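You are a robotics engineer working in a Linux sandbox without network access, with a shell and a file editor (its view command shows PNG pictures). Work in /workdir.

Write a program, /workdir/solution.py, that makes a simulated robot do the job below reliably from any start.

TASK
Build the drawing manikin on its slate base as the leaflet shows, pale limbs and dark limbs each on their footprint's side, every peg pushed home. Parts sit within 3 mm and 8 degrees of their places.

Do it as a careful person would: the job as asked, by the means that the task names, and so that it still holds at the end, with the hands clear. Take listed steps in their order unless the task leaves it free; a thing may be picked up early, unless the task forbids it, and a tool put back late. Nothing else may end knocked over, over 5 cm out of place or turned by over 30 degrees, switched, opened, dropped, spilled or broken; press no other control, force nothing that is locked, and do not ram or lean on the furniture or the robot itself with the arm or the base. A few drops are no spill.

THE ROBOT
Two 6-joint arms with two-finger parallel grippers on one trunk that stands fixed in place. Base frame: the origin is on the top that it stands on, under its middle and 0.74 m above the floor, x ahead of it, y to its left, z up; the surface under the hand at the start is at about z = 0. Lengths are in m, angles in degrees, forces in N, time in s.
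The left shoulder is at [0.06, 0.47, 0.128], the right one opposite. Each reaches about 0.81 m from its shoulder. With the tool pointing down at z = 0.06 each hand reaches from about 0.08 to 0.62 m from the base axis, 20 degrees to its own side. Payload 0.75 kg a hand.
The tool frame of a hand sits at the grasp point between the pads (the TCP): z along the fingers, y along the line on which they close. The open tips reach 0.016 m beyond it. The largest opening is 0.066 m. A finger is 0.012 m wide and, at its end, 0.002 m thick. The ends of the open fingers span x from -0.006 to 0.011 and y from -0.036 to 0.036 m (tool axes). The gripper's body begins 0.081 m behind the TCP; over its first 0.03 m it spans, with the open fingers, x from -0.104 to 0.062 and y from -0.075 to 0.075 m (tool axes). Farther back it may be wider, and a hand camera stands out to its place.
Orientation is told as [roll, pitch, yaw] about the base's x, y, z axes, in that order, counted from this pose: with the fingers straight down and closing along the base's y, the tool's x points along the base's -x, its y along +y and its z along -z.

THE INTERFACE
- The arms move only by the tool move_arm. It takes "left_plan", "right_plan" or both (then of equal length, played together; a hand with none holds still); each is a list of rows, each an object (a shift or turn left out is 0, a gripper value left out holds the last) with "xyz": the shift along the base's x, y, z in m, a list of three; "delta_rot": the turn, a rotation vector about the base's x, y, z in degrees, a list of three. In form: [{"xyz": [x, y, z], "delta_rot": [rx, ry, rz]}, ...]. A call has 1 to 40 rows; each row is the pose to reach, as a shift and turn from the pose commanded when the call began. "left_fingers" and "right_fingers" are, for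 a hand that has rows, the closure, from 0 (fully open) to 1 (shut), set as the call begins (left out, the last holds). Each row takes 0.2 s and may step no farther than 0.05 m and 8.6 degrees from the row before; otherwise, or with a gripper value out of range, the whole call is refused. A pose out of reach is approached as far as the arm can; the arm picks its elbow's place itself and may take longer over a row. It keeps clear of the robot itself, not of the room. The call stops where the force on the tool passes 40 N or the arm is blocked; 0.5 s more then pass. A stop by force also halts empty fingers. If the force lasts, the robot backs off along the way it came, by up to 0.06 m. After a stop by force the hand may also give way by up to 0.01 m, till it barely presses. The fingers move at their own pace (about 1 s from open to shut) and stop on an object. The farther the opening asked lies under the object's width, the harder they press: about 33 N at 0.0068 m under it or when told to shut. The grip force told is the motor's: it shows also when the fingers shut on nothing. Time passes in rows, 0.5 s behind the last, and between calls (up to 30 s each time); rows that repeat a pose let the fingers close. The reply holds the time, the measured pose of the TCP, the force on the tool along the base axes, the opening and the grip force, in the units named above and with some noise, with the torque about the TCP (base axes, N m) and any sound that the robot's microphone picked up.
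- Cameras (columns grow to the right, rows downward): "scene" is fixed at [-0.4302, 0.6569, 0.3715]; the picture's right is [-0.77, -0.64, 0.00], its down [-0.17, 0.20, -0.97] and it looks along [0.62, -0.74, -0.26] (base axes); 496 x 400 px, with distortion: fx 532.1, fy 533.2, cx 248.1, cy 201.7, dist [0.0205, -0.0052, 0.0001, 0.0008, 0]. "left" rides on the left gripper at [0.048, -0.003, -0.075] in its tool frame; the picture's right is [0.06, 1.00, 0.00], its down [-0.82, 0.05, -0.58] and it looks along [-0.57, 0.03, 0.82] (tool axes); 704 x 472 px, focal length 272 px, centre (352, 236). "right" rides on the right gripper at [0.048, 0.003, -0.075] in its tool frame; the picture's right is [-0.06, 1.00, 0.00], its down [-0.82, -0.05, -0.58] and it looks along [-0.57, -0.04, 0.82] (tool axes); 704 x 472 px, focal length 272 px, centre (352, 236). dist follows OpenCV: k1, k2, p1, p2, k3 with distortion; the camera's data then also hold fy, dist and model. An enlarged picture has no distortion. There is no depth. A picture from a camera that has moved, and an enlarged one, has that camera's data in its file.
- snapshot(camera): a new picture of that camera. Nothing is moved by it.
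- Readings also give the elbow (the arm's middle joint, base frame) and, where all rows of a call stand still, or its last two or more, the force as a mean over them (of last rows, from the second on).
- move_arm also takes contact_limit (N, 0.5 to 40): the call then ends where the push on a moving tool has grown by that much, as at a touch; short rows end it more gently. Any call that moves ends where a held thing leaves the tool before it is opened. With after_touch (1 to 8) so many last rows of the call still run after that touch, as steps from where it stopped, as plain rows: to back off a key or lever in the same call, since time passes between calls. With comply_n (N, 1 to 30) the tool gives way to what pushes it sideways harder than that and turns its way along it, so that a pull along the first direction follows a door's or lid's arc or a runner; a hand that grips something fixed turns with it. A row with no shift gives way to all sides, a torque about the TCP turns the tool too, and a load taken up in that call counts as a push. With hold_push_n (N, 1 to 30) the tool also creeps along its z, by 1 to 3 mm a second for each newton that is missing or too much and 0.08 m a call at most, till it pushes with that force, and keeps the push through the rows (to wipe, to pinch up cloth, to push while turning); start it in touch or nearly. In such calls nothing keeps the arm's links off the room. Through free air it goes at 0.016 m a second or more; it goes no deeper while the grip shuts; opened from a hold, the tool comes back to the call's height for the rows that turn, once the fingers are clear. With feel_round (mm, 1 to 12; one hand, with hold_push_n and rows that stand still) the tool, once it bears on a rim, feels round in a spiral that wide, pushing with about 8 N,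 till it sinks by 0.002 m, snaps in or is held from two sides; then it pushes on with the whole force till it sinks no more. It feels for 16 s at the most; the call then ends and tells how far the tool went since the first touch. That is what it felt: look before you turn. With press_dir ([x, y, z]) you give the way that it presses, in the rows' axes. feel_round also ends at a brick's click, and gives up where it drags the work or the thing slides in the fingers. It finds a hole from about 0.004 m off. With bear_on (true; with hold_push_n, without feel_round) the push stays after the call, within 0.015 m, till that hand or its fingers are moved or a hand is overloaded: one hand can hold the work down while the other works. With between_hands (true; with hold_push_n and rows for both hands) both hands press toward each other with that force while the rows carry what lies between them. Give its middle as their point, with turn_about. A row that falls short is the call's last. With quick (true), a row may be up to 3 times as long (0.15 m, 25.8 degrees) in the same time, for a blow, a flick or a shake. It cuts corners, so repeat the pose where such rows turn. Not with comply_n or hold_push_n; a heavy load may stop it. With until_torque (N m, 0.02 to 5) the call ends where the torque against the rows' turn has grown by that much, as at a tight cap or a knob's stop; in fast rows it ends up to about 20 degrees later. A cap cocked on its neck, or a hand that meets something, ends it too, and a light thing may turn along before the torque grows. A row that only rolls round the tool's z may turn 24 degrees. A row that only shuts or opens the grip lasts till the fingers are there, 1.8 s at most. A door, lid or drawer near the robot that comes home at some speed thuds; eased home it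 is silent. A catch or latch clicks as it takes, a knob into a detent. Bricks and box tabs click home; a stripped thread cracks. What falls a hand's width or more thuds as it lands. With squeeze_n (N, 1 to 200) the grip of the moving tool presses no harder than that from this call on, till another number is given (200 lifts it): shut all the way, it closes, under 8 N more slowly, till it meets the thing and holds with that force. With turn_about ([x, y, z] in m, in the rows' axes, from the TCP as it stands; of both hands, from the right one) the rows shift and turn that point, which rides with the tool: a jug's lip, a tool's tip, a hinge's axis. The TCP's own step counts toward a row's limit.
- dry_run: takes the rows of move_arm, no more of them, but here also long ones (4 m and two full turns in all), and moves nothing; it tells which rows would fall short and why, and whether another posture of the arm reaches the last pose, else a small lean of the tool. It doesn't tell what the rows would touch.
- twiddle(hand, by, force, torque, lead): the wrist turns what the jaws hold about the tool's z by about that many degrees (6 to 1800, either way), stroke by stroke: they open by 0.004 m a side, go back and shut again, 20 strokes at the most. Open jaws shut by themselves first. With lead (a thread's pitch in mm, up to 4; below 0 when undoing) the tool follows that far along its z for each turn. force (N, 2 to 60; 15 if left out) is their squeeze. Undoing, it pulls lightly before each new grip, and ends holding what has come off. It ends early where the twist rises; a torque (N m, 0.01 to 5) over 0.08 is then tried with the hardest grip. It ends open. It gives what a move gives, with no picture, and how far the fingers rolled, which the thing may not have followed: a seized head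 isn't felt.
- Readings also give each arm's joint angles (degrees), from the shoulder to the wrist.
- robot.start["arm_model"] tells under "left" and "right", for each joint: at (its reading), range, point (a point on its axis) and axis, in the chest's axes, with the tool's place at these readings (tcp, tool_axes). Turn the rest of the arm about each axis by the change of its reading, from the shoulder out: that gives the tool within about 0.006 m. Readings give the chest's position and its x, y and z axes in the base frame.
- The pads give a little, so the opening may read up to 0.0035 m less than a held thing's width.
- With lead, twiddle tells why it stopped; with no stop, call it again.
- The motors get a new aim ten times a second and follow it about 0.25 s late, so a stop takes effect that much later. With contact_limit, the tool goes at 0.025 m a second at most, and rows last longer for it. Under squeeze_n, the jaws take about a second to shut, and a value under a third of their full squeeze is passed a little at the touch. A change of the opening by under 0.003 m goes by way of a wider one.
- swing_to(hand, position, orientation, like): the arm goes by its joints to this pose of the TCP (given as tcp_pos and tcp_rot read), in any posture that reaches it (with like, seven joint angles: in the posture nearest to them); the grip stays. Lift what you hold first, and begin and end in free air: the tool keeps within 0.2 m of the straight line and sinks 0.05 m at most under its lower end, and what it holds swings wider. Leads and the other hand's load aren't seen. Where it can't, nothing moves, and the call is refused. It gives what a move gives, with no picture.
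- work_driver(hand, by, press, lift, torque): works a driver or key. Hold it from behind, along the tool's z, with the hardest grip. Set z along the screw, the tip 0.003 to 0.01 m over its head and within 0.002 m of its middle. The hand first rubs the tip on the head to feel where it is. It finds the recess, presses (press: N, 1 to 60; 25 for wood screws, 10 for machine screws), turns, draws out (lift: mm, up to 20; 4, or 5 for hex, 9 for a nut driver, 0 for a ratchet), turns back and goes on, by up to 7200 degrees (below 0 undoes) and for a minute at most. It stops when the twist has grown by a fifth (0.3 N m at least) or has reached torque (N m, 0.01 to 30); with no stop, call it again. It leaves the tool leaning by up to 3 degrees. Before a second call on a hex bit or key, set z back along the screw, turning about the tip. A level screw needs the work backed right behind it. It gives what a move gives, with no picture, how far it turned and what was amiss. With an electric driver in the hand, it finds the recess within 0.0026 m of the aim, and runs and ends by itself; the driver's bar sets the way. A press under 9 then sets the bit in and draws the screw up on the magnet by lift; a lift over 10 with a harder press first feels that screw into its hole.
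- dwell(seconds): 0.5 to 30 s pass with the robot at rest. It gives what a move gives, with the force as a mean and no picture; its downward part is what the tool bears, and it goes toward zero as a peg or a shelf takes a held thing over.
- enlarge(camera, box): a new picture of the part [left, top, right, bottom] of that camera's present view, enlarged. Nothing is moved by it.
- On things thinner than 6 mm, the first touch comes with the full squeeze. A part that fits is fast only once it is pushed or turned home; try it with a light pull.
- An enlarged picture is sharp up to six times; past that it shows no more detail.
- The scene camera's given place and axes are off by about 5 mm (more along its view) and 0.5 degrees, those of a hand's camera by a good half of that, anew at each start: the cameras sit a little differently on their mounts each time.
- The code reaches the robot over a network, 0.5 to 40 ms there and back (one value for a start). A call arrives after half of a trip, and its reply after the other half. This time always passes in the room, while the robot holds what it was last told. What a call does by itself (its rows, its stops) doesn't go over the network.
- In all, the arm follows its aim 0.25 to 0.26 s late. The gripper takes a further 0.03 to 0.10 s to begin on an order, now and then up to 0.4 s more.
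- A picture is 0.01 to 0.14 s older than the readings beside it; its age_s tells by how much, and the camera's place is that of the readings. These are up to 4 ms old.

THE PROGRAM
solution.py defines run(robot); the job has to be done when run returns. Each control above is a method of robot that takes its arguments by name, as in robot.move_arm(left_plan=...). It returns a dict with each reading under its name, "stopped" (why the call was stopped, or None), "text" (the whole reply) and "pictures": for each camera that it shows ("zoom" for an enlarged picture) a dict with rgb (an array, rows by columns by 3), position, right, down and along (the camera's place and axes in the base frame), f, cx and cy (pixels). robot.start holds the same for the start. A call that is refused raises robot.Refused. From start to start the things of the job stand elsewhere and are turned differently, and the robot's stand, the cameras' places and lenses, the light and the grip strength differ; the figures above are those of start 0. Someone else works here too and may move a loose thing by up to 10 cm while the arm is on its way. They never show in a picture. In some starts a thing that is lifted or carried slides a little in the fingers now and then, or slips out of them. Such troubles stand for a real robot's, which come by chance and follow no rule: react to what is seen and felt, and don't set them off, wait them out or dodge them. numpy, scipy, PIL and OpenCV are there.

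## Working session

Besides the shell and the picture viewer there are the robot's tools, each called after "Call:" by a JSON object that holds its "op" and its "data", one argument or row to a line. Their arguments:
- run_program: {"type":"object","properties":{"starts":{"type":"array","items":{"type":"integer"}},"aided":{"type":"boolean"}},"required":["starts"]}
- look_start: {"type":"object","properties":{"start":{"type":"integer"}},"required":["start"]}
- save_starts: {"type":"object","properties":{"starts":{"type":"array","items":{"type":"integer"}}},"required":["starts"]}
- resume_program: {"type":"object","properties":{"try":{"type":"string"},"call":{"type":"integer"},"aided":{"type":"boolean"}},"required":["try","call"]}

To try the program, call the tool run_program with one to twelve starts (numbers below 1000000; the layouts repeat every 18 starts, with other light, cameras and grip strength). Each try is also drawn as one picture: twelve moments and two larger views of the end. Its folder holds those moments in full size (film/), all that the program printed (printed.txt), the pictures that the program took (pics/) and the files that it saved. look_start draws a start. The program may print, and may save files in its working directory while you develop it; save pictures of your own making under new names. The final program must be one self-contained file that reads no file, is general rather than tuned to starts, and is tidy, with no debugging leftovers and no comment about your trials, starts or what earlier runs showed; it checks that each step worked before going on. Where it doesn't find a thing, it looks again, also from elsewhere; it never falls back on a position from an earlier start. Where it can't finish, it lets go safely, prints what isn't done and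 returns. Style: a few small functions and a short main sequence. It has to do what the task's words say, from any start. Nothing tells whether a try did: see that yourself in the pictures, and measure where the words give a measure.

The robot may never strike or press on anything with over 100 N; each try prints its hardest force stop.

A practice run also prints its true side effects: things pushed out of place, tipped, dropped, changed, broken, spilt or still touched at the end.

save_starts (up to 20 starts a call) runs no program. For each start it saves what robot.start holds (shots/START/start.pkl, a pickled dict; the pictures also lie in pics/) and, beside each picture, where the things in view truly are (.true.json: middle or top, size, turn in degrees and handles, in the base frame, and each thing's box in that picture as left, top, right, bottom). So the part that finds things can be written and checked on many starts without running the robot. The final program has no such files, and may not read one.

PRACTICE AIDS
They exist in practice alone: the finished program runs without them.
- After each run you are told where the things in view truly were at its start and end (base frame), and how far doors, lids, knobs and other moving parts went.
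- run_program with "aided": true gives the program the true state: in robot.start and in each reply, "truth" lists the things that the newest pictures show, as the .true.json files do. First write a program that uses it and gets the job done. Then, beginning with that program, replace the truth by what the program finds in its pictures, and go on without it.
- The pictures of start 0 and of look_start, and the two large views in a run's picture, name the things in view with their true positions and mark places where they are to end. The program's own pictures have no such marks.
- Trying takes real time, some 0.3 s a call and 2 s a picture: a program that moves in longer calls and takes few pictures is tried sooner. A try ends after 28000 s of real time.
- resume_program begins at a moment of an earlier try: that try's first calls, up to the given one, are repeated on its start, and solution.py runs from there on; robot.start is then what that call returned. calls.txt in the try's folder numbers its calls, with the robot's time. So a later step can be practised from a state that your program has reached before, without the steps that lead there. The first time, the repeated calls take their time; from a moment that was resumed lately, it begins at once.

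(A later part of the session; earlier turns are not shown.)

Call:
{"op": "run_program", "data": {
  "starts": [74,76,78,80,82,86,97,102,103,105,106,120]
}}

```text
start 74: the program ran to its end; ended at 1138 s after 770 calls; force stops 0; side effects: none; picture: runs/042_start74/film.png
truly, at the start (base frame, m): manikin base middle [0.158, -0.058, 0.015], turned -89.0 degrees; pale manikin upper arm middle [0.127, 0.187, 0.022], turned 99.0 degrees; pale manikin forearm middle [0.192, 0.122, 0.042], turned -81.0 degrees; pale manikin hand middle [0.073, 0.176, 0.028], turned -81.0 degrees; dark manikin forearm middle [0.179, -0.204, 0.042], turned -94.0 degrees; dark manikin hand middle [0.064, -0.267, 0.028], turned 86.0 degrees; manikin pelvis middle [0.22, 0.268, 0.039], turned -81.0 degrees; pale manikin foot middle [0.073, 0.109, 0.027], turned -81.0 degrees; pale manikin shin middle [0.197, 0.189, 0.051], turned -81.0 degrees; pale manikin thigh middle [0.256, 0.137, 0.053], turned -81.0 degrees; dark manikin foot middle [0.059, -0.199, 0.027], turned -94.0 degrees; dark manikin shin middle [0.189, -0.27, 0.051], turned -94.0 degrees; dark manikin thigh middle [0.244, -0.214, 0.053], turned -94.0 degrees; manikin chest middle [0.218, -0.347, 0.045], turned -4.0 degrees; manikin neck middle [0.062, 0.249, 0.023], turned -81.0 degrees; manikin head middle [0.058, -0.34, 0.031], turned -94.0 degrees
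truly, at the end (base frame, m): manikin base middle [0.158, -0.058, 0.015], turned -89.0 degrees; pale manikin upper arm middle [0.127, 0.186, 0.022], turned 99.0 degrees; pale manikin forearm middle [0.192, 0.122, 0.042], turned -81.0 degrees; pale manikin hand middle [0.073, 0.176, 0.028], turned -81.0 degrees; dark manikin upper arm middle [0.121, -0.271, 0.022], turned -94.0 degrees; dark manikin forearm middle [0.181, -0.202, 0.042], turned -94.0 degrees; dark manikin hand middle [0.066, -0.266, 0.028], turned 86.0 degrees; manikin pelvis middle [0.158, -0.058, 0.231], turned -88.0 degrees; pale manikin foot middle [0.148, -0.041, 0.04], turned -88.0 degrees; pale manikin shin middle [0.158, -0.041, 0.09], turned -96.0 degrees; pale manikin thigh middle [0.158, -0.041, 0.167], turned -88.0 degrees; dark manikin foot middle [0.149, -0.075, 0.04], turned -89.0 degrees; dark manikin shin middle [0.159, -0.075, 0.09], turned -57.0 degrees; dark manikin thigh middle [0.159, -0.075, 0.167], turned -78.0 degrees; manikin chest middle [0.158, -0.058, 0.287], turned -88.0 degrees; manikin neck middle [0.158, -0.058, 0.327], turned -180.0 degrees
the peg for the head is not where it was
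the peg for the head is not where it was
the peg for the head is not where it was
the peg for the head is not where it was
the peg for the head is not where it was
the peg for the head is not where it was
the peg for the head is not where it was
the peg for the head is not where it was
Not in place: head, pale upper arm, dark upper arm, pale forearm, dark forearm, pale hand, dark hand

start 76: the program ran to its end; ended at 1032 s after 705 calls; force stops 0; side effects: none; picture: runs/042_start76/film.png
truly, at the start (base frame, m): manikin base middle [0.17, 0.041, 0.015], turned -73.0 degrees; pale manikin upper arm middle [0.1, 0.257, 0.022], turned 89.0 degrees; pale manikin forearm middle [0.153, 0.182, 0.042], turned -91.0 degrees; pale manikin hand middle [0.045, 0.257, 0.028], turned -91.0 degrees; dark manikin upper arm middle [0.148, -0.207, 0.022], turned -83.0 degrees; dark manikin forearm middle [0.193, -0.127, 0.042], turned -83.0 degrees; dark manikin hand middle [0.093, -0.213, 0.028], turned 97.0 degrees; manikin pelvis middle [0.207, 0.321, 0.039], turned -91.0 degrees; pale manikin foot middle [0.033, 0.19, 0.027], turned -91.0 degrees; pale manikin shin middle [0.17, 0.246, 0.051], turned -91.0 degrees; pale manikin thigh middle [0.218, 0.185, 0.053], turned -91.0 degrees; dark manikin foot middle [0.075, -0.147, 0.027], turned -83.0 degrees; dark manikin shin middle [0.216, -0.19, 0.051], turned -83.0 degrees; dark manikin thigh middle [0.258, -0.124, 0.053], turned -83.0 degrees; manikin chest middle [0.26, -0.26, 0.045], turned 7.0 degrees; manikin neck middle [0.047, 0.33, 0.023], turned -91.0 degrees
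truly, at the end (base frame, m): manikin base middle [0.17, 0.041, 0.015], turned -73.0 degrees; pale manikin upper arm middle [0.149, 0.107, 0.303], turned 108.0 degrees; pale manikin forearm middle [0.14, 0.134, 0.338], turned -26.0 degrees; pale manikin hand middle [0.141, 0.132, 0.38], turned -73.0 degrees; dark manikin upper arm middle [0.19, -0.025, 0.303], turned -72.0 degrees; dark manikin forearm middle [0.199, -0.052, 0.338], turned -96.0 degrees; dark manikin hand middle [0.198, -0.05, 0.38], turned 107.0 degrees; manikin pelvis middle [0.17, 0.041, 0.231], turned -72.0 degrees; pale manikin foot middle [0.155, 0.054, 0.04], turned -73.0 degrees; pale manikin shin middle [0.165, 0.057, 0.09], turned -109.0 degrees; pale manikin thigh middle [0.165, 0.057, 0.167], turned -84.0 degrees; dark manikin foot middle [0.165, 0.022, 0.04], turned -73.0 degrees; dark manikin shin middle [0.175, 0.025, 0.09], turned -29.0 degrees; dark manikin thigh middle [0.175, 0.025, 0.167], turned -29.0 degrees; manikin chest middle [0.17, 0.041, 0.287], turned -72.0 degrees; manikin neck middle [0.17, 0.041, 0.327], turned 78.0 degrees
the dark upper arm does not show in the hand

start 78: the program ran to its end; ended at 1034 s after 748 calls; force stops 0; side effects: none; picture: runs/042_start78/film.png
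truly, at the start (base frame, m): manikin base middle [0.204, 0.044, 0.015], turned -77.0 degrees; pale manikin upper arm middle [0.101, 0.266, 0.022], turned 102.0 degrees; pale manikin forearm middle [0.171, 0.206, 0.042], turned -78.0 degrees; pale manikin hand middle [0.048, 0.253, 0.028], turned -78.0 degrees; dark manikin upper arm middle [0.103, -0.215, 0.022], turned -90.0 degrees; dark manikin forearm middle [0.158, -0.141, 0.042], turned -90.0 degrees; dark manikin hand middle [0.048, -0.214, 0.028], turned 90.0 degrees; manikin pelvis middle [0.19, 0.353, 0.039], turned -78.0 degrees; pale manikin foot middle [0.052, 0.185, 0.027], turned -78.0 degrees; pale manikin shin middle [0.172, 0.272, 0.051], turned -78.0 degrees; pale manikin thigh middle [0.233, 0.224, 0.053], turned -78.0 degrees; dark manikin foot middle [0.038, -0.147, 0.027], turned -90.0 degrees; dark manikin thigh middle [0.223, -0.146, 0.053], turned -90.0 degrees; manikin chest middle [0.209, -0.281, 0.045], turned 0.0 degrees; manikin neck middle [0.033, 0.324, 0.023], turned -78.0 degrees; manikin head middle [0.049, -0.287, 0.031], turned -90.0 degrees
truly, at the end (base frame, m): manikin base middle [0.204, 0.044, 0.015], turned -77.0 degrees; pale manikin upper arm middle [0.189, 0.111, 0.303], turned 103.0 degrees; pale manikin forearm middle [0.183, 0.139, 0.338], turned -42.0 degrees; pale manikin hand middle [0.184, 0.137, 0.38], turned -77.0 degrees; dark manikin upper arm middle [0.219, -0.023, 0.303], turned -78.0 degrees; dark manikin forearm middle [0.225, -0.052, 0.338], turned -102.0 degrees; dark manikin hand middle [0.225, -0.05, 0.38], turned 101.0 degrees; manikin pelvis middle [0.204, 0.044, 0.231], turned -77.0 degrees; pale manikin foot middle [0.191, 0.058, 0.04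], turned -77.0 degrees; pale manikin shin middle [0.2, 0.06, 0.09], turned -96.0 degrees; pale manikin thigh middle [0.2, 0.06, 0.167], turned -74.0 degrees; dark manikin foot middle [0.198, 0.025, 0.04], turned -77.0 degrees; dark manikin shin middle [0.208, 0.027, 0.09], turned -62.0 degrees; dark manikin thigh middle [0.208, 0.027, 0.167], turned -57.0 degrees; manikin chest middle [0.204, 0.044, 0.287], turned -77.0 degrees; manikin neck middle [0.204, 0.044, 0.327], turned -167.0 degrees
the dark foot is not where it was

start 80: the program ran to its end; ended at 1080 s after 743 calls; force stops 0; side effects: none; picture: runs/042_start80/film.png
truly, at the start (base frame, m): manikin base middle [0.176, 0.009, 0.015], turned -107.0 degrees; pale manikin forearm middle [0.172, 0.167, 0.042], turned -84.0 degrees; pale manikin hand middle [0.056, 0.228, 0.028], turned -84.0 degrees; dark manikin upper arm middle [0.131, -0.204, 0.022], turned -95.0 degrees; dark manikin forearm middle [0.192, -0.135, 0.042], turned -95.0 degrees; dark manikin hand middle [0.076, -0.198, 0.028], turned 85.0 degrees; manikin pelvis middle [0.208, 0.311, 0.039], turned -84.0 degrees; pale manikin shin middle [0.181, 0.233, 0.051], turned -84.0 degrees; pale manikin thigh middle [0.237, 0.178, 0.053], turned -84.0 degrees; dark manikin foot middle [0.072, -0.13, 0.027], turned -95.0 degrees; dark manikin shin middle [0.201, -0.201, 0.051], turned -95.0 degrees; dark manikin thigh middle [0.256, -0.145, 0.053], turned -95.0 degrees; manikin chest middle [0.23, -0.279, 0.045], turned -5.0 degrees; manikin neck middle [0.048, 0.3, 0.023], turned -84.0 degrees; manikin head middle [0.07, -0.27, 0.031], turned -95.0 degrees; red painting shirt middle [0.312, -0.537, 0.022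], its own corners (two of the hem, then the upper outer ends) [[0.292, -0.579, 0.001], [0.326, -0.544, 0.022], [0.245, -0.621, 0.003], [0.386, -0.569, 0.001]], the middle of its top edge [0.234, -0.437, 0.004], 24% lying open
truly, at the end (base frame, m): manikin base middle [0.176, 0.009, 0.015], turned -107.0 degrees; pale manikin upper arm middle [0.196, 0.075, 0.303], turned 73.0 degrees; pale manikin forearm middle [0.204, 0.103, 0.338], turned -86.0 degrees; pale manikin hand middle [0.203, 0.101, 0.38], turned -108.0 degrees; dark manikin upper arm middle [0.156, -0.057, 0.303], turned -107.0 degrees; dark manikin forearm middle [0.148, -0.085, 0.338], turned -125.0 degrees; dark manikin hand middle [0.149, -0.083, 0.38], turned 72.0 degrees; manikin pelvis middle [0.176, 0.009, 0.231], turned -107.0 degrees; pale manikin foot middle [0.171, 0.029, 0.04], turned -108.0 degrees; pale manikin shin middle [0.181, 0.026, 0.09], turned -104.0 degrees; pale manikin thigh middle [0.181, 0.026, 0.167], turned -89.0 degrees; dark manikin foot middle [0.161, -0.004, 0.04], turned -107.0 degrees; dark manikin shin middle [0.171, -0.007, 0.09], turned -82.0 degrees; dark manikin thigh middle [0.171, -0.007, 0.167], turned -89.0 degrees; manikin chest middle [0.176, 0.009, 0.287], turned -107.0 degrees; manikin neck middle [0.176, 0.009, 0.327], turned -144.0 degrees
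stopped in row 12 (right hand): the held thing left the tool; the commanded pose is now the measured one

start 82: the program ran to its end; ended at 927 s after 654 calls; force stops 0; side effects: none; picture: runs/042_start82/film.png
truly, at the start (base frame, m): manikin base middle [0.162, -0.059, 0.015], turned -102.0 degrees; pale manikin upper arm middle [0.137, 0.212, 0.022], turned 81.0 degrees; pale manikin forearm middle [0.18, 0.131, 0.042], turned -99.0 degrees; pale manikin hand middle [0.083, 0.219, 0.028], turned -99.0 degrees; dark manikin upper arm middle [0.128, -0.281, 0.022], turned -95.0 degrees; dark manikin forearm middle [0.189, -0.212, 0.042], turned -95.0 degrees; dark manikin hand middle [0.073, -0.274, 0.028], turned 85.0 degrees; manikin pelvis middle [0.251, 0.261, 0.039], turned -99.0 degrees; pale manikin foot middle [0.062, 0.155, 0.027], turned -99.0 degrees; pale manikin shin middle [0.205, 0.193, 0.051], turned -99.0 degrees; pale manikin thigh middle [0.245, 0.125, 0.053], turned -99.0 degrees; dark manikin foot middle [0.069, -0.207, 0.027], turned -95.0 degrees; dark manikin shin middle [0.198, -0.278, 0.051], turned -95.0 degrees; dark manikin thigh middle [0.253, -0.223, 0.053], turned -95.0 degrees; manikin chest middle [0.227, -0.356, 0.045], turned -5.0 degrees; manikin neck middle [0.094, 0.291, 0.023], turned -99.0 degrees
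truly, at the end (base frame, m): manikin base middle [0.162, -0.059, 0.015], turned -102.0 degrees; pale manikin upper arm middle [0.176, 0.008, 0.303], turned 79.0 degrees; pale manikin forearm middle [0.182, 0.037, 0.338], turned -93.0 degrees; pale manikin hand middle [0.182, 0.034, 0.38], turned -99.0 degrees; dark manikin upper arm middle [0.149, -0.127, 0.303], turned -101.0 degrees; dark manikin forearm middle [0.143, -0.155, 0.338], turned -44.0 degrees; dark manikin hand middle [0.144, -0.152, 0.38], turned 78.0 degrees; manikin pelvis middle [0.163, -0.059, 0.231], turned -101.0 degrees; pale manikin foot middle [0.156, -0.041, 0.04], turned -102.0 degrees; pale manikin shin middle [0.166, -0.043, 0.09], turned -105.0 degrees; pale manikin thigh middle [0.166, -0.042, 0.167], turned -116.0 degrees; dark manikin foot middle [0.149, -0.074, 0.04], turned -101.0 degrees; dark manikin shin middle [0.159, -0.076, 0.09], turned -73.0 degrees; dark manikin thigh middle [0.159, -0.076, 0.167], turned -47.0 degrees; manikin chest middle [0.163, -0.059, 0.287], turned -101.0 degrees; manikin neck middle [0.163, -0.059, 0.327], turned 17.0 degrees

start 86: the program ran to its end; ended at 1070 s after 730 calls; force stops 0; side effects: none; picture: runs/042_start86/film.png
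truly, at the start (base frame, m): manikin base middle [0.167, 0.006, 0.015], turned -64.0 degrees; pale manikin upper arm middle [0.109, 0.226, 0.022], turned 87.0 degrees; pale manikin forearm middle [0.16, 0.149, 0.042], turned -93.0 degrees; pale manikin hand middle [0.054, 0.226, 0.028], turned -93.0 degrees; dark manikin upper arm middle [0.104, -0.237, 0.022], turned -77.0 degrees; dark manikin forearm middle [0.141, -0.152, 0.042], turned -77.0 degrees; dark manikin hand middle [0.05, -0.247, 0.028], turned 103.0 degrees; manikin pelvis middle [0.217, 0.287, 0.039], turned -93.0 degrees; pale manikin foot middle [0.041, 0.16, 0.027], turned -93.0 degrees; pale manikin shin middle [0.178, 0.214, 0.051], turned -93.0 degrees; pale manikin thigh middle [0.226, 0.151, 0.053], turned -93.0 degrees; dark manikin foot middle [0.025, -0.184, 0.027], turned -77.0 degrees; dark manikin shin middle [0.17, -0.213, 0.051], turned -77.0 degrees; dark manikin thigh middle [0.206, -0.143, 0.053], turned -77.0 degrees; manikin chest middle [0.221, -0.278, 0.045], turned 13.0 degrees; manikin neck middle [0.057, 0.299, 0.023], turned -93.0 degrees
truly, at the end (base frame, m): manikin base middle [0.168, 0.006, 0.015], turned -64.0 degrees; pale manikin upper arm middle [0.138, 0.068, 0.303], turned 116.0 degrees; pale manikin forearm middle [0.125, 0.094, 0.338], turned -65.0 degrees; pale manikin hand middle [0.126, 0.092, 0.38], turned -63.0 degrees; dark manikin upper arm middle [0.197, -0.056, 0.303], turned -64.0 degrees; dark manikin forearm middle [0.21, -0.083, 0.338], turned -90.0 degrees; dark manikin hand middle [0.209, -0.08, 0.38], turned 113.0 degrees; manikin pelvis middle [0.168, 0.006, 0.231], turned -64.0 degrees; pale manikin foot middle [0.151, 0.016, 0.04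], turned -64.0 degrees; pale manikin shin middle [0.16, 0.021, 0.09], turned -100.0 degrees; pale manikin thigh middle [0.16, 0.021, 0.167], turned -97.0 degrees; dark manikin foot middle [0.166, -0.014, 0.04], turned -64.0 degrees; dark manikin shin middle [0.175, -0.01, 0.09], turned -31.0 degrees; dark manikin thigh middle [0.175, -0.01, 0.167], turned -11.0 degrees; manikin chest middle [0.167, 0.006, 0.287], turned -64.0 degrees; manikin neck middle [0.167, 0.006, 0.327], turned -161.0 degrees
stopped in row 12 (right hand): the held thing left the tool; the commanded pose is now the measured one

start 97: the program ran to its end; ended at 891 s after 640 calls; force stops 0; side effects: none; picture: runs/042_start97/film.png
truly, at the start (base frame, m): manikin base middle [0.169, 0.004, 0.015], turned -108.0 degrees; pale manikin upper arm middle [0.123, 0.245, 0.022], turned 102.0 degrees; pale manikin forearm middle [0.191, 0.183, 0.042], turned -78.0 degrees; pale manikin hand middle [0.069, 0.232, 0.028], turned -78.0 degrees; dark manikin upper arm middle [0.122, -0.222, 0.022], turned -87.0 degrees; dark manikin forearm middle [0.173, -0.146, 0.042], turned -87.0 degrees; dark manikin hand middle [0.067, -0.224, 0.028], turned 93.0 degrees; manikin pelvis middle [0.213, 0.331, 0.039], turned -78.0 degrees; pale manikin foot middle [0.073, 0.164, 0.027], turned -78.0 degrees; pale manikin shin middle [0.193, 0.25, 0.051], turned -78.0 degrees; pale manikin thigh middle [0.254, 0.201, 0.053], turned -78.0 degrees; dark manikin foot middle [0.054, -0.157, 0.027], turned -87.0 degrees; dark manikin shin middle [0.192, -0.21, 0.051], turned -87.0 degrees; dark manikin thigh middle [0.238, -0.147, 0.053], turned -87.0 degrees; manikin chest middle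 [0.231, -0.283, 0.045], turned 3.0 degrees; manikin neck middle [0.055, 0.304, 0.023], turned -78.0 degrees
truly, at the end (base frame, m): manikin base middle [0.169, 0.004, 0.015], turned -108.0 degrees; pale manikin upper arm middle [0.191, 0.069, 0.303], turned 72.0 degrees; pale manikin forearm middle [0.2, 0.097, 0.338], turned -74.0 degrees; pale manikin hand middle [0.199, 0.095, 0.38], turned -107.0 degrees; dark manikin upper arm middle [0.148, -0.062, 0.303], turned -108.0 degrees; dark manikin forearm middle [0.139, -0.089, 0.338], turned -110.0 degrees; dark manikin hand middle [0.14, -0.087, 0.38], turned 70.0 degrees; manikin pelvis middle [0.169, 0.004, 0.231], turned -108.0 degrees; pale manikin foot middle [0.165, 0.023, 0.04], turned -108.0 degrees; pale manikin shin middle [0.174, 0.02, 0.09], turned -104.0 degrees; pale manikin thigh middle [0.174, 0.02, 0.167], turned -85.0 degrees; dark manikin foot middle [0.154, -0.009, 0.04], turned -108.0 degrees; dark manikin shin middle [0.164, -0.012, 0.09], turned -78.0 degrees; dark manikin thigh middle [0.164, -0.012, 0.167], turned -55.0 degrees; manikin chest middle [0.169, 0.004, 0.287], turned -108.0 degrees; manikin neck middle [0.169, 0.004, 0.327], turned 44.0 degrees

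start 102: the program ran to its end; ended at 1185 s after 870 calls; force stops 0; side effects: none; picture: runs/042_start102/film.png
truly, at the start (base frame, m): manikin base middle [0.21, -0.058, 0.015], turned -75.0 degrees; pale manikin upper arm middle [0.104, 0.188, 0.022], turned 99.0 degrees; pale manikin forearm middle [0.17, 0.124, 0.042], turned -81.0 degrees; pale manikin hand middle [0.05, 0.178, 0.028], turned -81.0 degrees; dark manikin upper arm middle [0.132, -0.281, 0.022], turned -91.0 degrees; dark manikin forearm middle [0.189, -0.208, 0.042], turned -91.0 degrees; dark manikin hand middle [0.077, -0.278, 0.028], turned 89.0 degrees; pale manikin shin middle [0.174, 0.19, 0.051], turned -81.0 degrees; pale manikin thigh middle [0.233, 0.139, 0.053], turned -81.0 degrees; dark manikin foot middle [0.069, -0.211, 0.027], turned -91.0 degrees; dark manikin shin middle [0.202, -0.274, 0.051], turned -91.0 degrees; dark manikin thigh middle [0.254, -0.215, 0.053], turned -91.0 degrees; manikin chest middle [0.235, -0.35, 0.045], turned -1.0 degrees; manikin neck middle [0.038, 0.25, 0.023], turned -81.0 degrees; manikin head middle [0.075, -0.351, 0.031], turned -91.0 degrees; red painting shirt middle [0.312, -0.587, 0.022], its own corners (two of the hem, then the upper outer ends) [[0.292, -0.629, 0.001], [0.326, -0.594, 0.022], [0.245, -0.671, 0.003], [0.386, -0.619, 0.001]], the middle of its top edge [0.234, -0.487, 0.004], 24% lying open
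truly, at the end (base frame, m): manikin base middle [0.21, -0.058, 0.015], turned -75.0 degrees; pale manikin upper arm middle [0.193, 0.008, 0.303], turned 105.0 degrees; pale manikin forearm middle [0.186, 0.036, 0.338], turned -71.0 degrees; pale manikin hand middle [0.186, 0.034, 0.38], turned -76.0 degrees; dark manikin upper arm middle [0.228, -0.125, 0.303], turned -75.0 degrees; dark manikin forearm middle [0.235, -0.153, 0.338], turned -65.0 degrees; dark manikin hand middle [0.235, -0.151, 0.38], turned 104.0 degrees; manikin pelvis middle [0.21, -0.058, 0.231], turned -75.0 degrees; pale manikin foot middle [0.196, -0.044, 0.04], turned -76.0 degrees; pale manikin shin middle [0.206, -0.041, 0.09], turned -86.0 degrees; pale manikin thigh middle [0.206, -0.041, 0.167], turned -88.0 degrees; dark manikin foot middle [0.205, -0.077, 0.04], turned -75.0 degrees; dark manikin shin middle [0.214, -0.074, 0.09], turned -34.0 degrees; dark manikin thigh middle [0.214, -0.074, 0.167], turned -22.0 degrees; manikin chest middle [0.21, -0.058, 0.287], turned -75.0 degrees; manikin neck middle [0.21, -0.058, 0.327], turned -171.0 degrees
the right hand falls short

start 103: the program ran to its end; ended at 958 s after 678 calls; force stops 0; side effects: none; picture: runs/042_start103/film.png
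truly, at the start (base frame, m): manikin base middle [0.158, -0.014, 0.015], turned -71.0 degrees; pale manikin upper arm middle [0.141, 0.25, 0.022], turned 91.0 degrees; pale manikin forearm middle [0.197, 0.177, 0.042], turned -89.0 degrees; pale manikin hand middle [0.086, 0.247, 0.028], turned -89.0 degrees; dark manikin upper arm middle [0.093, -0.253, 0.022], turned -85.0 degrees; dark manikin forearm middle [0.141, -0.175, 0.042], turned -85.0 degrees; dark manikin hand middle [0.038, -0.256, 0.028], turned 95.0 degrees; manikin pelvis middle [0.245, 0.317, 0.039], turned -89.0 degrees; pale manikin foot middle [0.077, 0.18, 0.027], turned -89.0 degrees; pale manikin shin middle [0.211, 0.242, 0.051], turned -89.0 degrees; pale manikin thigh middle [0.262, 0.182, 0.053], turned -89.0 degrees; dark manikin foot middle [0.022, -0.19, 0.027], turned -85.0 degrees; dark manikin shin middle [0.162, -0.239, 0.051], turned -85.0 degrees; dark manikin thigh middle [0.206, -0.175, 0.053], turned -85.0 degrees; manikin chest middle [0.203, -0.31, 0.045], turned 5.0 degrees; manikin neck middle [0.085, 0.32, 0.023], turned -89.0 degrees
truly, at the end (base frame, m): manikin base middle [0.158, -0.014, 0.015], turned -71.0 degrees; pale manikin upper arm middle [0.136, 0.051, 0.303], turned 109.0 degrees; pale manikin forearm middle [0.126, 0.078, 0.338], turned -102.0 degrees; pale manikin hand middle [0.127, 0.076, 0.38], turned -71.0 degrees; dark manikin upper arm middle [0.181, -0.079, 0.303], turned -71.0 degrees; dark manikin forearm middle [0.19, -0.107, 0.338], turned -99.0 degrees; dark manikin hand middle [0.189, -0.105, 0.38], turned 108.0 degrees; manikin pelvis middle [0.158, -0.014, 0.231], turned -71.0 degrees; pale manikin foot middle [0.143, -0.001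, 0.04], turned -71.0 degrees; pale manikin shin middle [0.152, 0.002, 0.09], turned -101.0 degrees; pale manikin thigh middle [0.152, 0.002, 0.167], turned -119.0 degrees; dark manikin foot middle [0.154, -0.033, 0.04], turned -71.0 degrees; dark manikin shin middle [0.163, -0.03, 0.09], turned -52.0 degrees; dark manikin thigh middle [0.163, -0.03, 0.167], turned -60.0 degrees; manikin chest middle [0.158, -0.014, 0.287], turned -71.0 degrees; manikin neck middle [0.158, -0.014, 0.327], turned 13.0 degrees

start 105: the program ran to its end; ended at 954 s after 726 calls; force stops 0; side effects: none; picture: runs/042_start105/film.png
truly, at the start (base frame, m): manikin base middle [0.214, -0.057, 0.015], turned -52.0 degrees; pale manikin upper arm middle [0.099, 0.215, 0.022], turned 85.0 degrees; pale manikin forearm middle [0.148, 0.137, 0.042], turned -95.0 degrees; pale manikin hand middle [0.044, 0.218, 0.028], turned -95.0 degrees; dark manikin forearm middle [0.176, -0.201, 0.042], turned -90.0 degrees; dark manikin hand middle [0.066, -0.273, 0.028], turned 90.0 degrees; manikin pelvis middle [0.209, 0.272, 0.039], turned -95.0 degrees; pale manikin foot middle [0.028, 0.152, 0.027], turned -95.0 degrees; pale manikin shin middle [0.168, 0.2, 0.051], turned -95.0 degrees; pale manikin thigh middle [0.213, 0.136, 0.053], turned -95.0 degrees; dark manikin foot middle [0.056, -0.206, 0.027], turned -90.0 degrees; dark manikin shin middle [0.191, -0.266, 0.051], turned -90.0 degrees; dark manikin thigh middle [0.241, -0.206, 0.053], turned -90.0 degrees; manikin chest middle [0.226, -0.341, 0.045], turned 0.0 degrees; manikin neck middle [0.05, 0.29, 0.023], turned -95.0 degrees; manikin head middle [0.066, -0.346, 0.031], turned -90.0 degrees
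truly, at the end (base frame, m): manikin base middle [0.214, -0.057, 0.015], turned -52.0 degrees; pale manikin upper arm middle [0.171, -0.003, 0.303], turned 128.0 degrees; pale manikin forearm middle [0.153, 0.02, 0.338], turned -80.0 degrees; pale manikin hand middle [0.155, 0.018, 0.38], turned -53.0 degrees; dark manikin upper arm middle [0.257, -0.111, 0.303], turned -52.0 degrees; dark manikin hand middle [0.273, -0.132, 0.38], turned 128.0 degrees; manikin pelvis middle [0.214, -0.057, 0.231], turned -52.0 degrees; pale manikin foot middle [0.196, -0.049, 0.04], turned -51.0 degrees; pale manikin shin middle [0.204, -0.043, 0.09], turned -91.0 degrees; pale manikin thigh middle [0.204, -0.043, 0.167], turned -80.0 degrees; dark manikin foot middle [0.217, -0.076, 0.04], turned -52.0 degrees; manikin chest middle [0.214, -0.057, 0.287], turned -52.0 degrees; manikin neck middle [0.214, -0.057, 0.327], turned -170.0 degrees; manikin head middle [0.214, -0.057, 0.353], turned 98.0 degrees; manikin parts board middle [0.141, -0.277, 0.008], turned -90.0 degrees; manikin parts board middle [0.118, 0.214, 0.008], turned -95.0 degrees

start 106: the program ran to its end; ended at 1294 s after 1097 calls; force stops 0; side effects: none; picture: runs/042_start106/film.png
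truly, at the start (base frame, m): manikin base middle [0.162, -0.041, 0.015], turned -64.0 degrees; pale manikin upper arm middle [0.138, 0.168, 0.022], turned 91.0 degrees; pale manikin forearm middle [0.194, 0.095, 0.042], turned -89.0 degrees; pale manikin hand middle [0.083, 0.166, 0.028], turned -89.0 degrees; dark manikin forearm middle [0.162, -0.191, 0.042], turned -85.0 degrees; dark manikin hand middle [0.058, -0.272, 0.028], turned 95.0 degrees; manikin pelvis middle [0.242, 0.236, 0.039], turned -89.0 degrees; pale manikin foot middle [0.074, 0.098, 0.027], turned -89.0 degrees; pale manikin shin middle [0.208, 0.16, 0.051], turned -89.0 degrees; pale manikin thigh middle [0.259, 0.101, 0.053], turned -89.0 degrees; dark manikin foot middle [0.042, -0.206, 0.027], turned -85.0 degrees; dark manikin shin middle [0.182, -0.255, 0.051], turned -85.0 degrees; dark manikin thigh middle [0.227, -0.191, 0.053], turned -85.0 degrees; manikin chest middle [0.223, -0.326, 0.045], turned 5.0 degrees; manikin neck middle [0.082, 0.238, 0.023], turned -89.0 degrees; manikin head middle [0.064, -0.345, 0.031], turned -85.0 degrees
truly, at the end (base frame, m): manikin base middle [0.162, -0.04, 0.015], turned -64.0 degrees; pale manikin upper arm middle [0.132, 0.022, 0.303], turned 116.0 degrees; pale manikin forearm middle [0.119, 0.048, 0.338], turned -124.0 degrees; pale manikin hand middle [0.12, 0.046, 0.38], turned -65.0 degrees; dark manikin upper arm middle [0.191, -0.102, 0.303], turned -64.0 degrees; dark manikin forearm middle [0.204, -0.128, 0.338], turned -89.0 degrees; dark manikin hand middle [0.203, -0.126, 0.38], turned 115.0 degrees; manikin pelvis middle [0.162, -0.04, 0.231], turned -64.0 degrees; pale manikin foot middle [0.145, -0.029, 0.04],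 turned -65.0 degrees; pale manikin shin middle [0.154, -0.024, 0.09], turned -99.0 degrees; pale manikin thigh middle [0.154, -0.024, 0.167], turned -93.0 degrees; dark manikin foot middle [0.16, -0.059, 0.04], turned -64.0 degrees; dark manikin shin middle [0.169, -0.055, 0.09], turned -21.0 degrees; dark manikin thigh middle [0.169, -0.055, 0.167], turned -18.0 degrees; manikin chest middle [0.161, -0.04, 0.287], turned -64.0 degrees; manikin neck middle [0.161, -0.04, 0.327], turned 39.0 degrees
the dark foot is not where it was
the right hand falls short

start 120: the program ran to its end; ended at 1206 s after 863 calls; force stops 0; side effects: none; picture: runs/042_start120/film.png
truly, at the start (base frame, m): manikin base middle [0.21, -0.058, 0.015], turned -75.0 degrees; pale manikin upper arm middle [0.104, 0.188, 0.022], turned 99.0 degrees; pale manikin forearm middle [0.17, 0.124, 0.042], turned -81.0 degrees; pale manikin hand middle [0.05, 0.178, 0.028], turned -81.0 degrees; dark manikin upper arm middle [0.132, -0.281, 0.022], turned -91.0 degrees; dark manikin forearm middle [0.189, -0.208, 0.042], turned -91.0 degrees; dark manikin hand middle [0.077, -0.278, 0.028], turned 89.0 degrees; manikin pelvis middle [0.197, 0.27, 0.039], turned -81.0 degrees; pale manikin foot middle [0.05, 0.11, 0.027], turned -81.0 degrees; pale manikin thigh middle [0.233, 0.139, 0.053], turned -81.0 degrees; dark manikin foot middle [0.069, -0.211, 0.027], turned -91.0 degrees; dark manikin shin middle [0.202, -0.274, 0.051], turned -91.0 degrees; dark manikin thigh middle [0.254, -0.215, 0.053], turned -91.0 degrees; manikin chest middle [0.235, -0.35, 0.045], turned -1.0 degrees; manikin neck middle [0.038, 0.25, 0.023], turned -81.0 degrees; manikin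 head middle [0.075, -0.351, 0.031], turned -91.0 degrees
truly, at the end (base frame, m): manikin base middle [0.21, -0.058, 0.015], turned -76.0 degrees; pale manikin upper arm middle [0.193, 0.008, 0.303], turned 105.0 degrees; pale manikin forearm middle [0.185, 0.036, 0.338], turned -75.0 degrees; pale manikin hand middle [0.186, 0.034, 0.38], turned -75.0 degrees; dark manikin upper arm middle [0.227, -0.125, 0.303], turned -75.0 degrees; dark manikin forearm middle [0.235, -0.153, 0.338], turned -72.0 degrees; dark manikin hand middle [0.234, -0.151, 0.38], turned 104.0 degrees; manikin pelvis middle [0.21, -0.059, 0.231], turned -75.0 degrees; pale manikin foot middle [0.196, -0.044, 0.04], turned -76.0 degrees; pale manikin shin middle [0.206, -0.042, 0.09], turned -90.0 degrees; pale manikin thigh middle [0.206, -0.042, 0.167], turned -89.0 degrees; dark manikin foot middle [0.204, -0.077, 0.04], turned -76.0 degrees; dark manikin shin middle [0.214, -0.075, 0.09], turned -47.0 degrees; dark manikin thigh middle [0.214, -0.075, 0.167], turned -33.0 degrees; manikin chest middle [0.21, -0.059, 0.287], turned -75.0 degrees; manikin neck middle [0.21, -0.059, 0.327], turned -164.0 degrees
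the pale foot is not where it was
```

```bash
cd /workdir && ls && wc -l src/* && cat mk.sh && grep -n "figure" runs/042_start74/dbg.txt | cut -c1-220 | tail -40
```

```text
bak
dev
mk.sh
mont.py
pics
rs.sh
runs
shots
solution.py
src
start0
  134 src/10_geometry.py
   91 src/20_shapes.py
   88 src/25_kit.py
  232 src/30_vision.py
  194 src/35_finding.py
  166 src/40_arm.py
   98 src/50_calibration.py
  255 src/60_planning.py
  191 src/70_bench.py
  419 src/80_job.py
 1868 total
#!/bin/bash
# ./mk.sh [extra files]: development build with logging hook
cd /workdir; cat src/*.py "$@" dev/hook.py > solution.py; python3 -c "import solution"
49:[66] figure [-0.11 -0.28  0.44  0.12 -0.08  0.09] 0.88 
51:[68] figure [ 0.11  0.25  0.11  0.08 -0.09  0.  ] 0.86 
73:[99] figure [-0.21  1.83  0.14 -0.08  0.02  0.01] 0.89 
75:[101] figure [ 0.46 -0.46 -0.09 -0.07 -0.06 -0.07] 0.85 
101:[134] figure [-0.84  0.49  0.25  0.11 -0.05  0.23] 0.65 
103:[136] figure [ 0.18  0.02 -0.07  0.06 -0.06  0.05] 0.55 
126:[167] figure [-0.06  1.78  0.27 -0.09  0.02 -0.  ] 0.80 
128:[169] figure [ 0.2  -0.03  0.21 -0.09 -0.02  0.01] 0.68 
155:[203] figure [-0.51  0.13  0.68  0.07 -0.13 -0.18] 0.78 
157:[205] figure [ 0.4  -0.16 -0.25 -0.01 -0.02  0.01] 0.75 
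180:[235] figure [ 0.11  1.24  0.58 -0.01  0.08  0.21] 0.70 
182:[237] figure [-0.03 -0.06 -0.09  0.08 -0.01 -0.05] 0.77 
210:[272] figure [ 0.23  0.42  1.18  0.12 -0.16 -0.09] 0.80 
212:[274] figure [ 0.04 -0.04 -0.19 -0.05 -0.01  0.  ] 0.81 
239:[310] figure [-0.73  1.19  0.68 -0.07  0.08  0.55] 0.87 pp(0.0,0.1,0.0,0.3)
241:[312] figure [ 0.32 -0.11 -0.06 -0.01  0.   -0.04] 0.85 pp(0.0,0.0,0.0,0.2)
264:[343] figure [-1.95 -2.37  0.38  0.03 -0.2  -0.26] 0.87 pp(0.0,0.1,0.0,-0.2)
266:[345] figure [ 0.06  0.2  -0.13 -0.14  0.08  0.09] 0.84 pp(-0.0,0.0,-0.1,-0.1)
291:[409] figure [ 2.65  1.56  0.41 -0.17  0.16  0.08] 0.38 pp(0.0,-0.1,-0.1,0.1)
328:[458] figure [ 0.13 -0.43  0.21 -0.03  0.08  0.21] 0.00 pp(0.0,-0.1,0.0,0.2)
363:[505] figure [ 0.16  0.22  0.08 -0.09  0.08  0.15] 0.00 pp(0.0,-0.0,-0.0,0.1)
401:[555] figure [ 0.16 -0.45  0.18 -0.16  0.06  0.03] 0.00 pp(0.0,-0.1,-0.0,0.1)
434:[600] figure [ 0.34  0.12  0.26 -0.15  0.06  0.02] 0.00 pp(0.0,-0.0,-0.1,0.0)
467:[646] figure [ 0.18 -0.77  0.15 -0.13  0.05  0.09] 0.00 pp(0.0,-0.0,-0.0,0.1)
501:[691] figure [ 0.29 -0.36  0.61 -0.12  0.09  0.14] 0.00 pp(0.0,-0.0,-0.0,0.1)
537:[739] figure [-0.01 -0.09  0.17 -0.07  0.13  0.2 ] 0.00 pp(0.0,-0.1,-0.0,0.2)
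```

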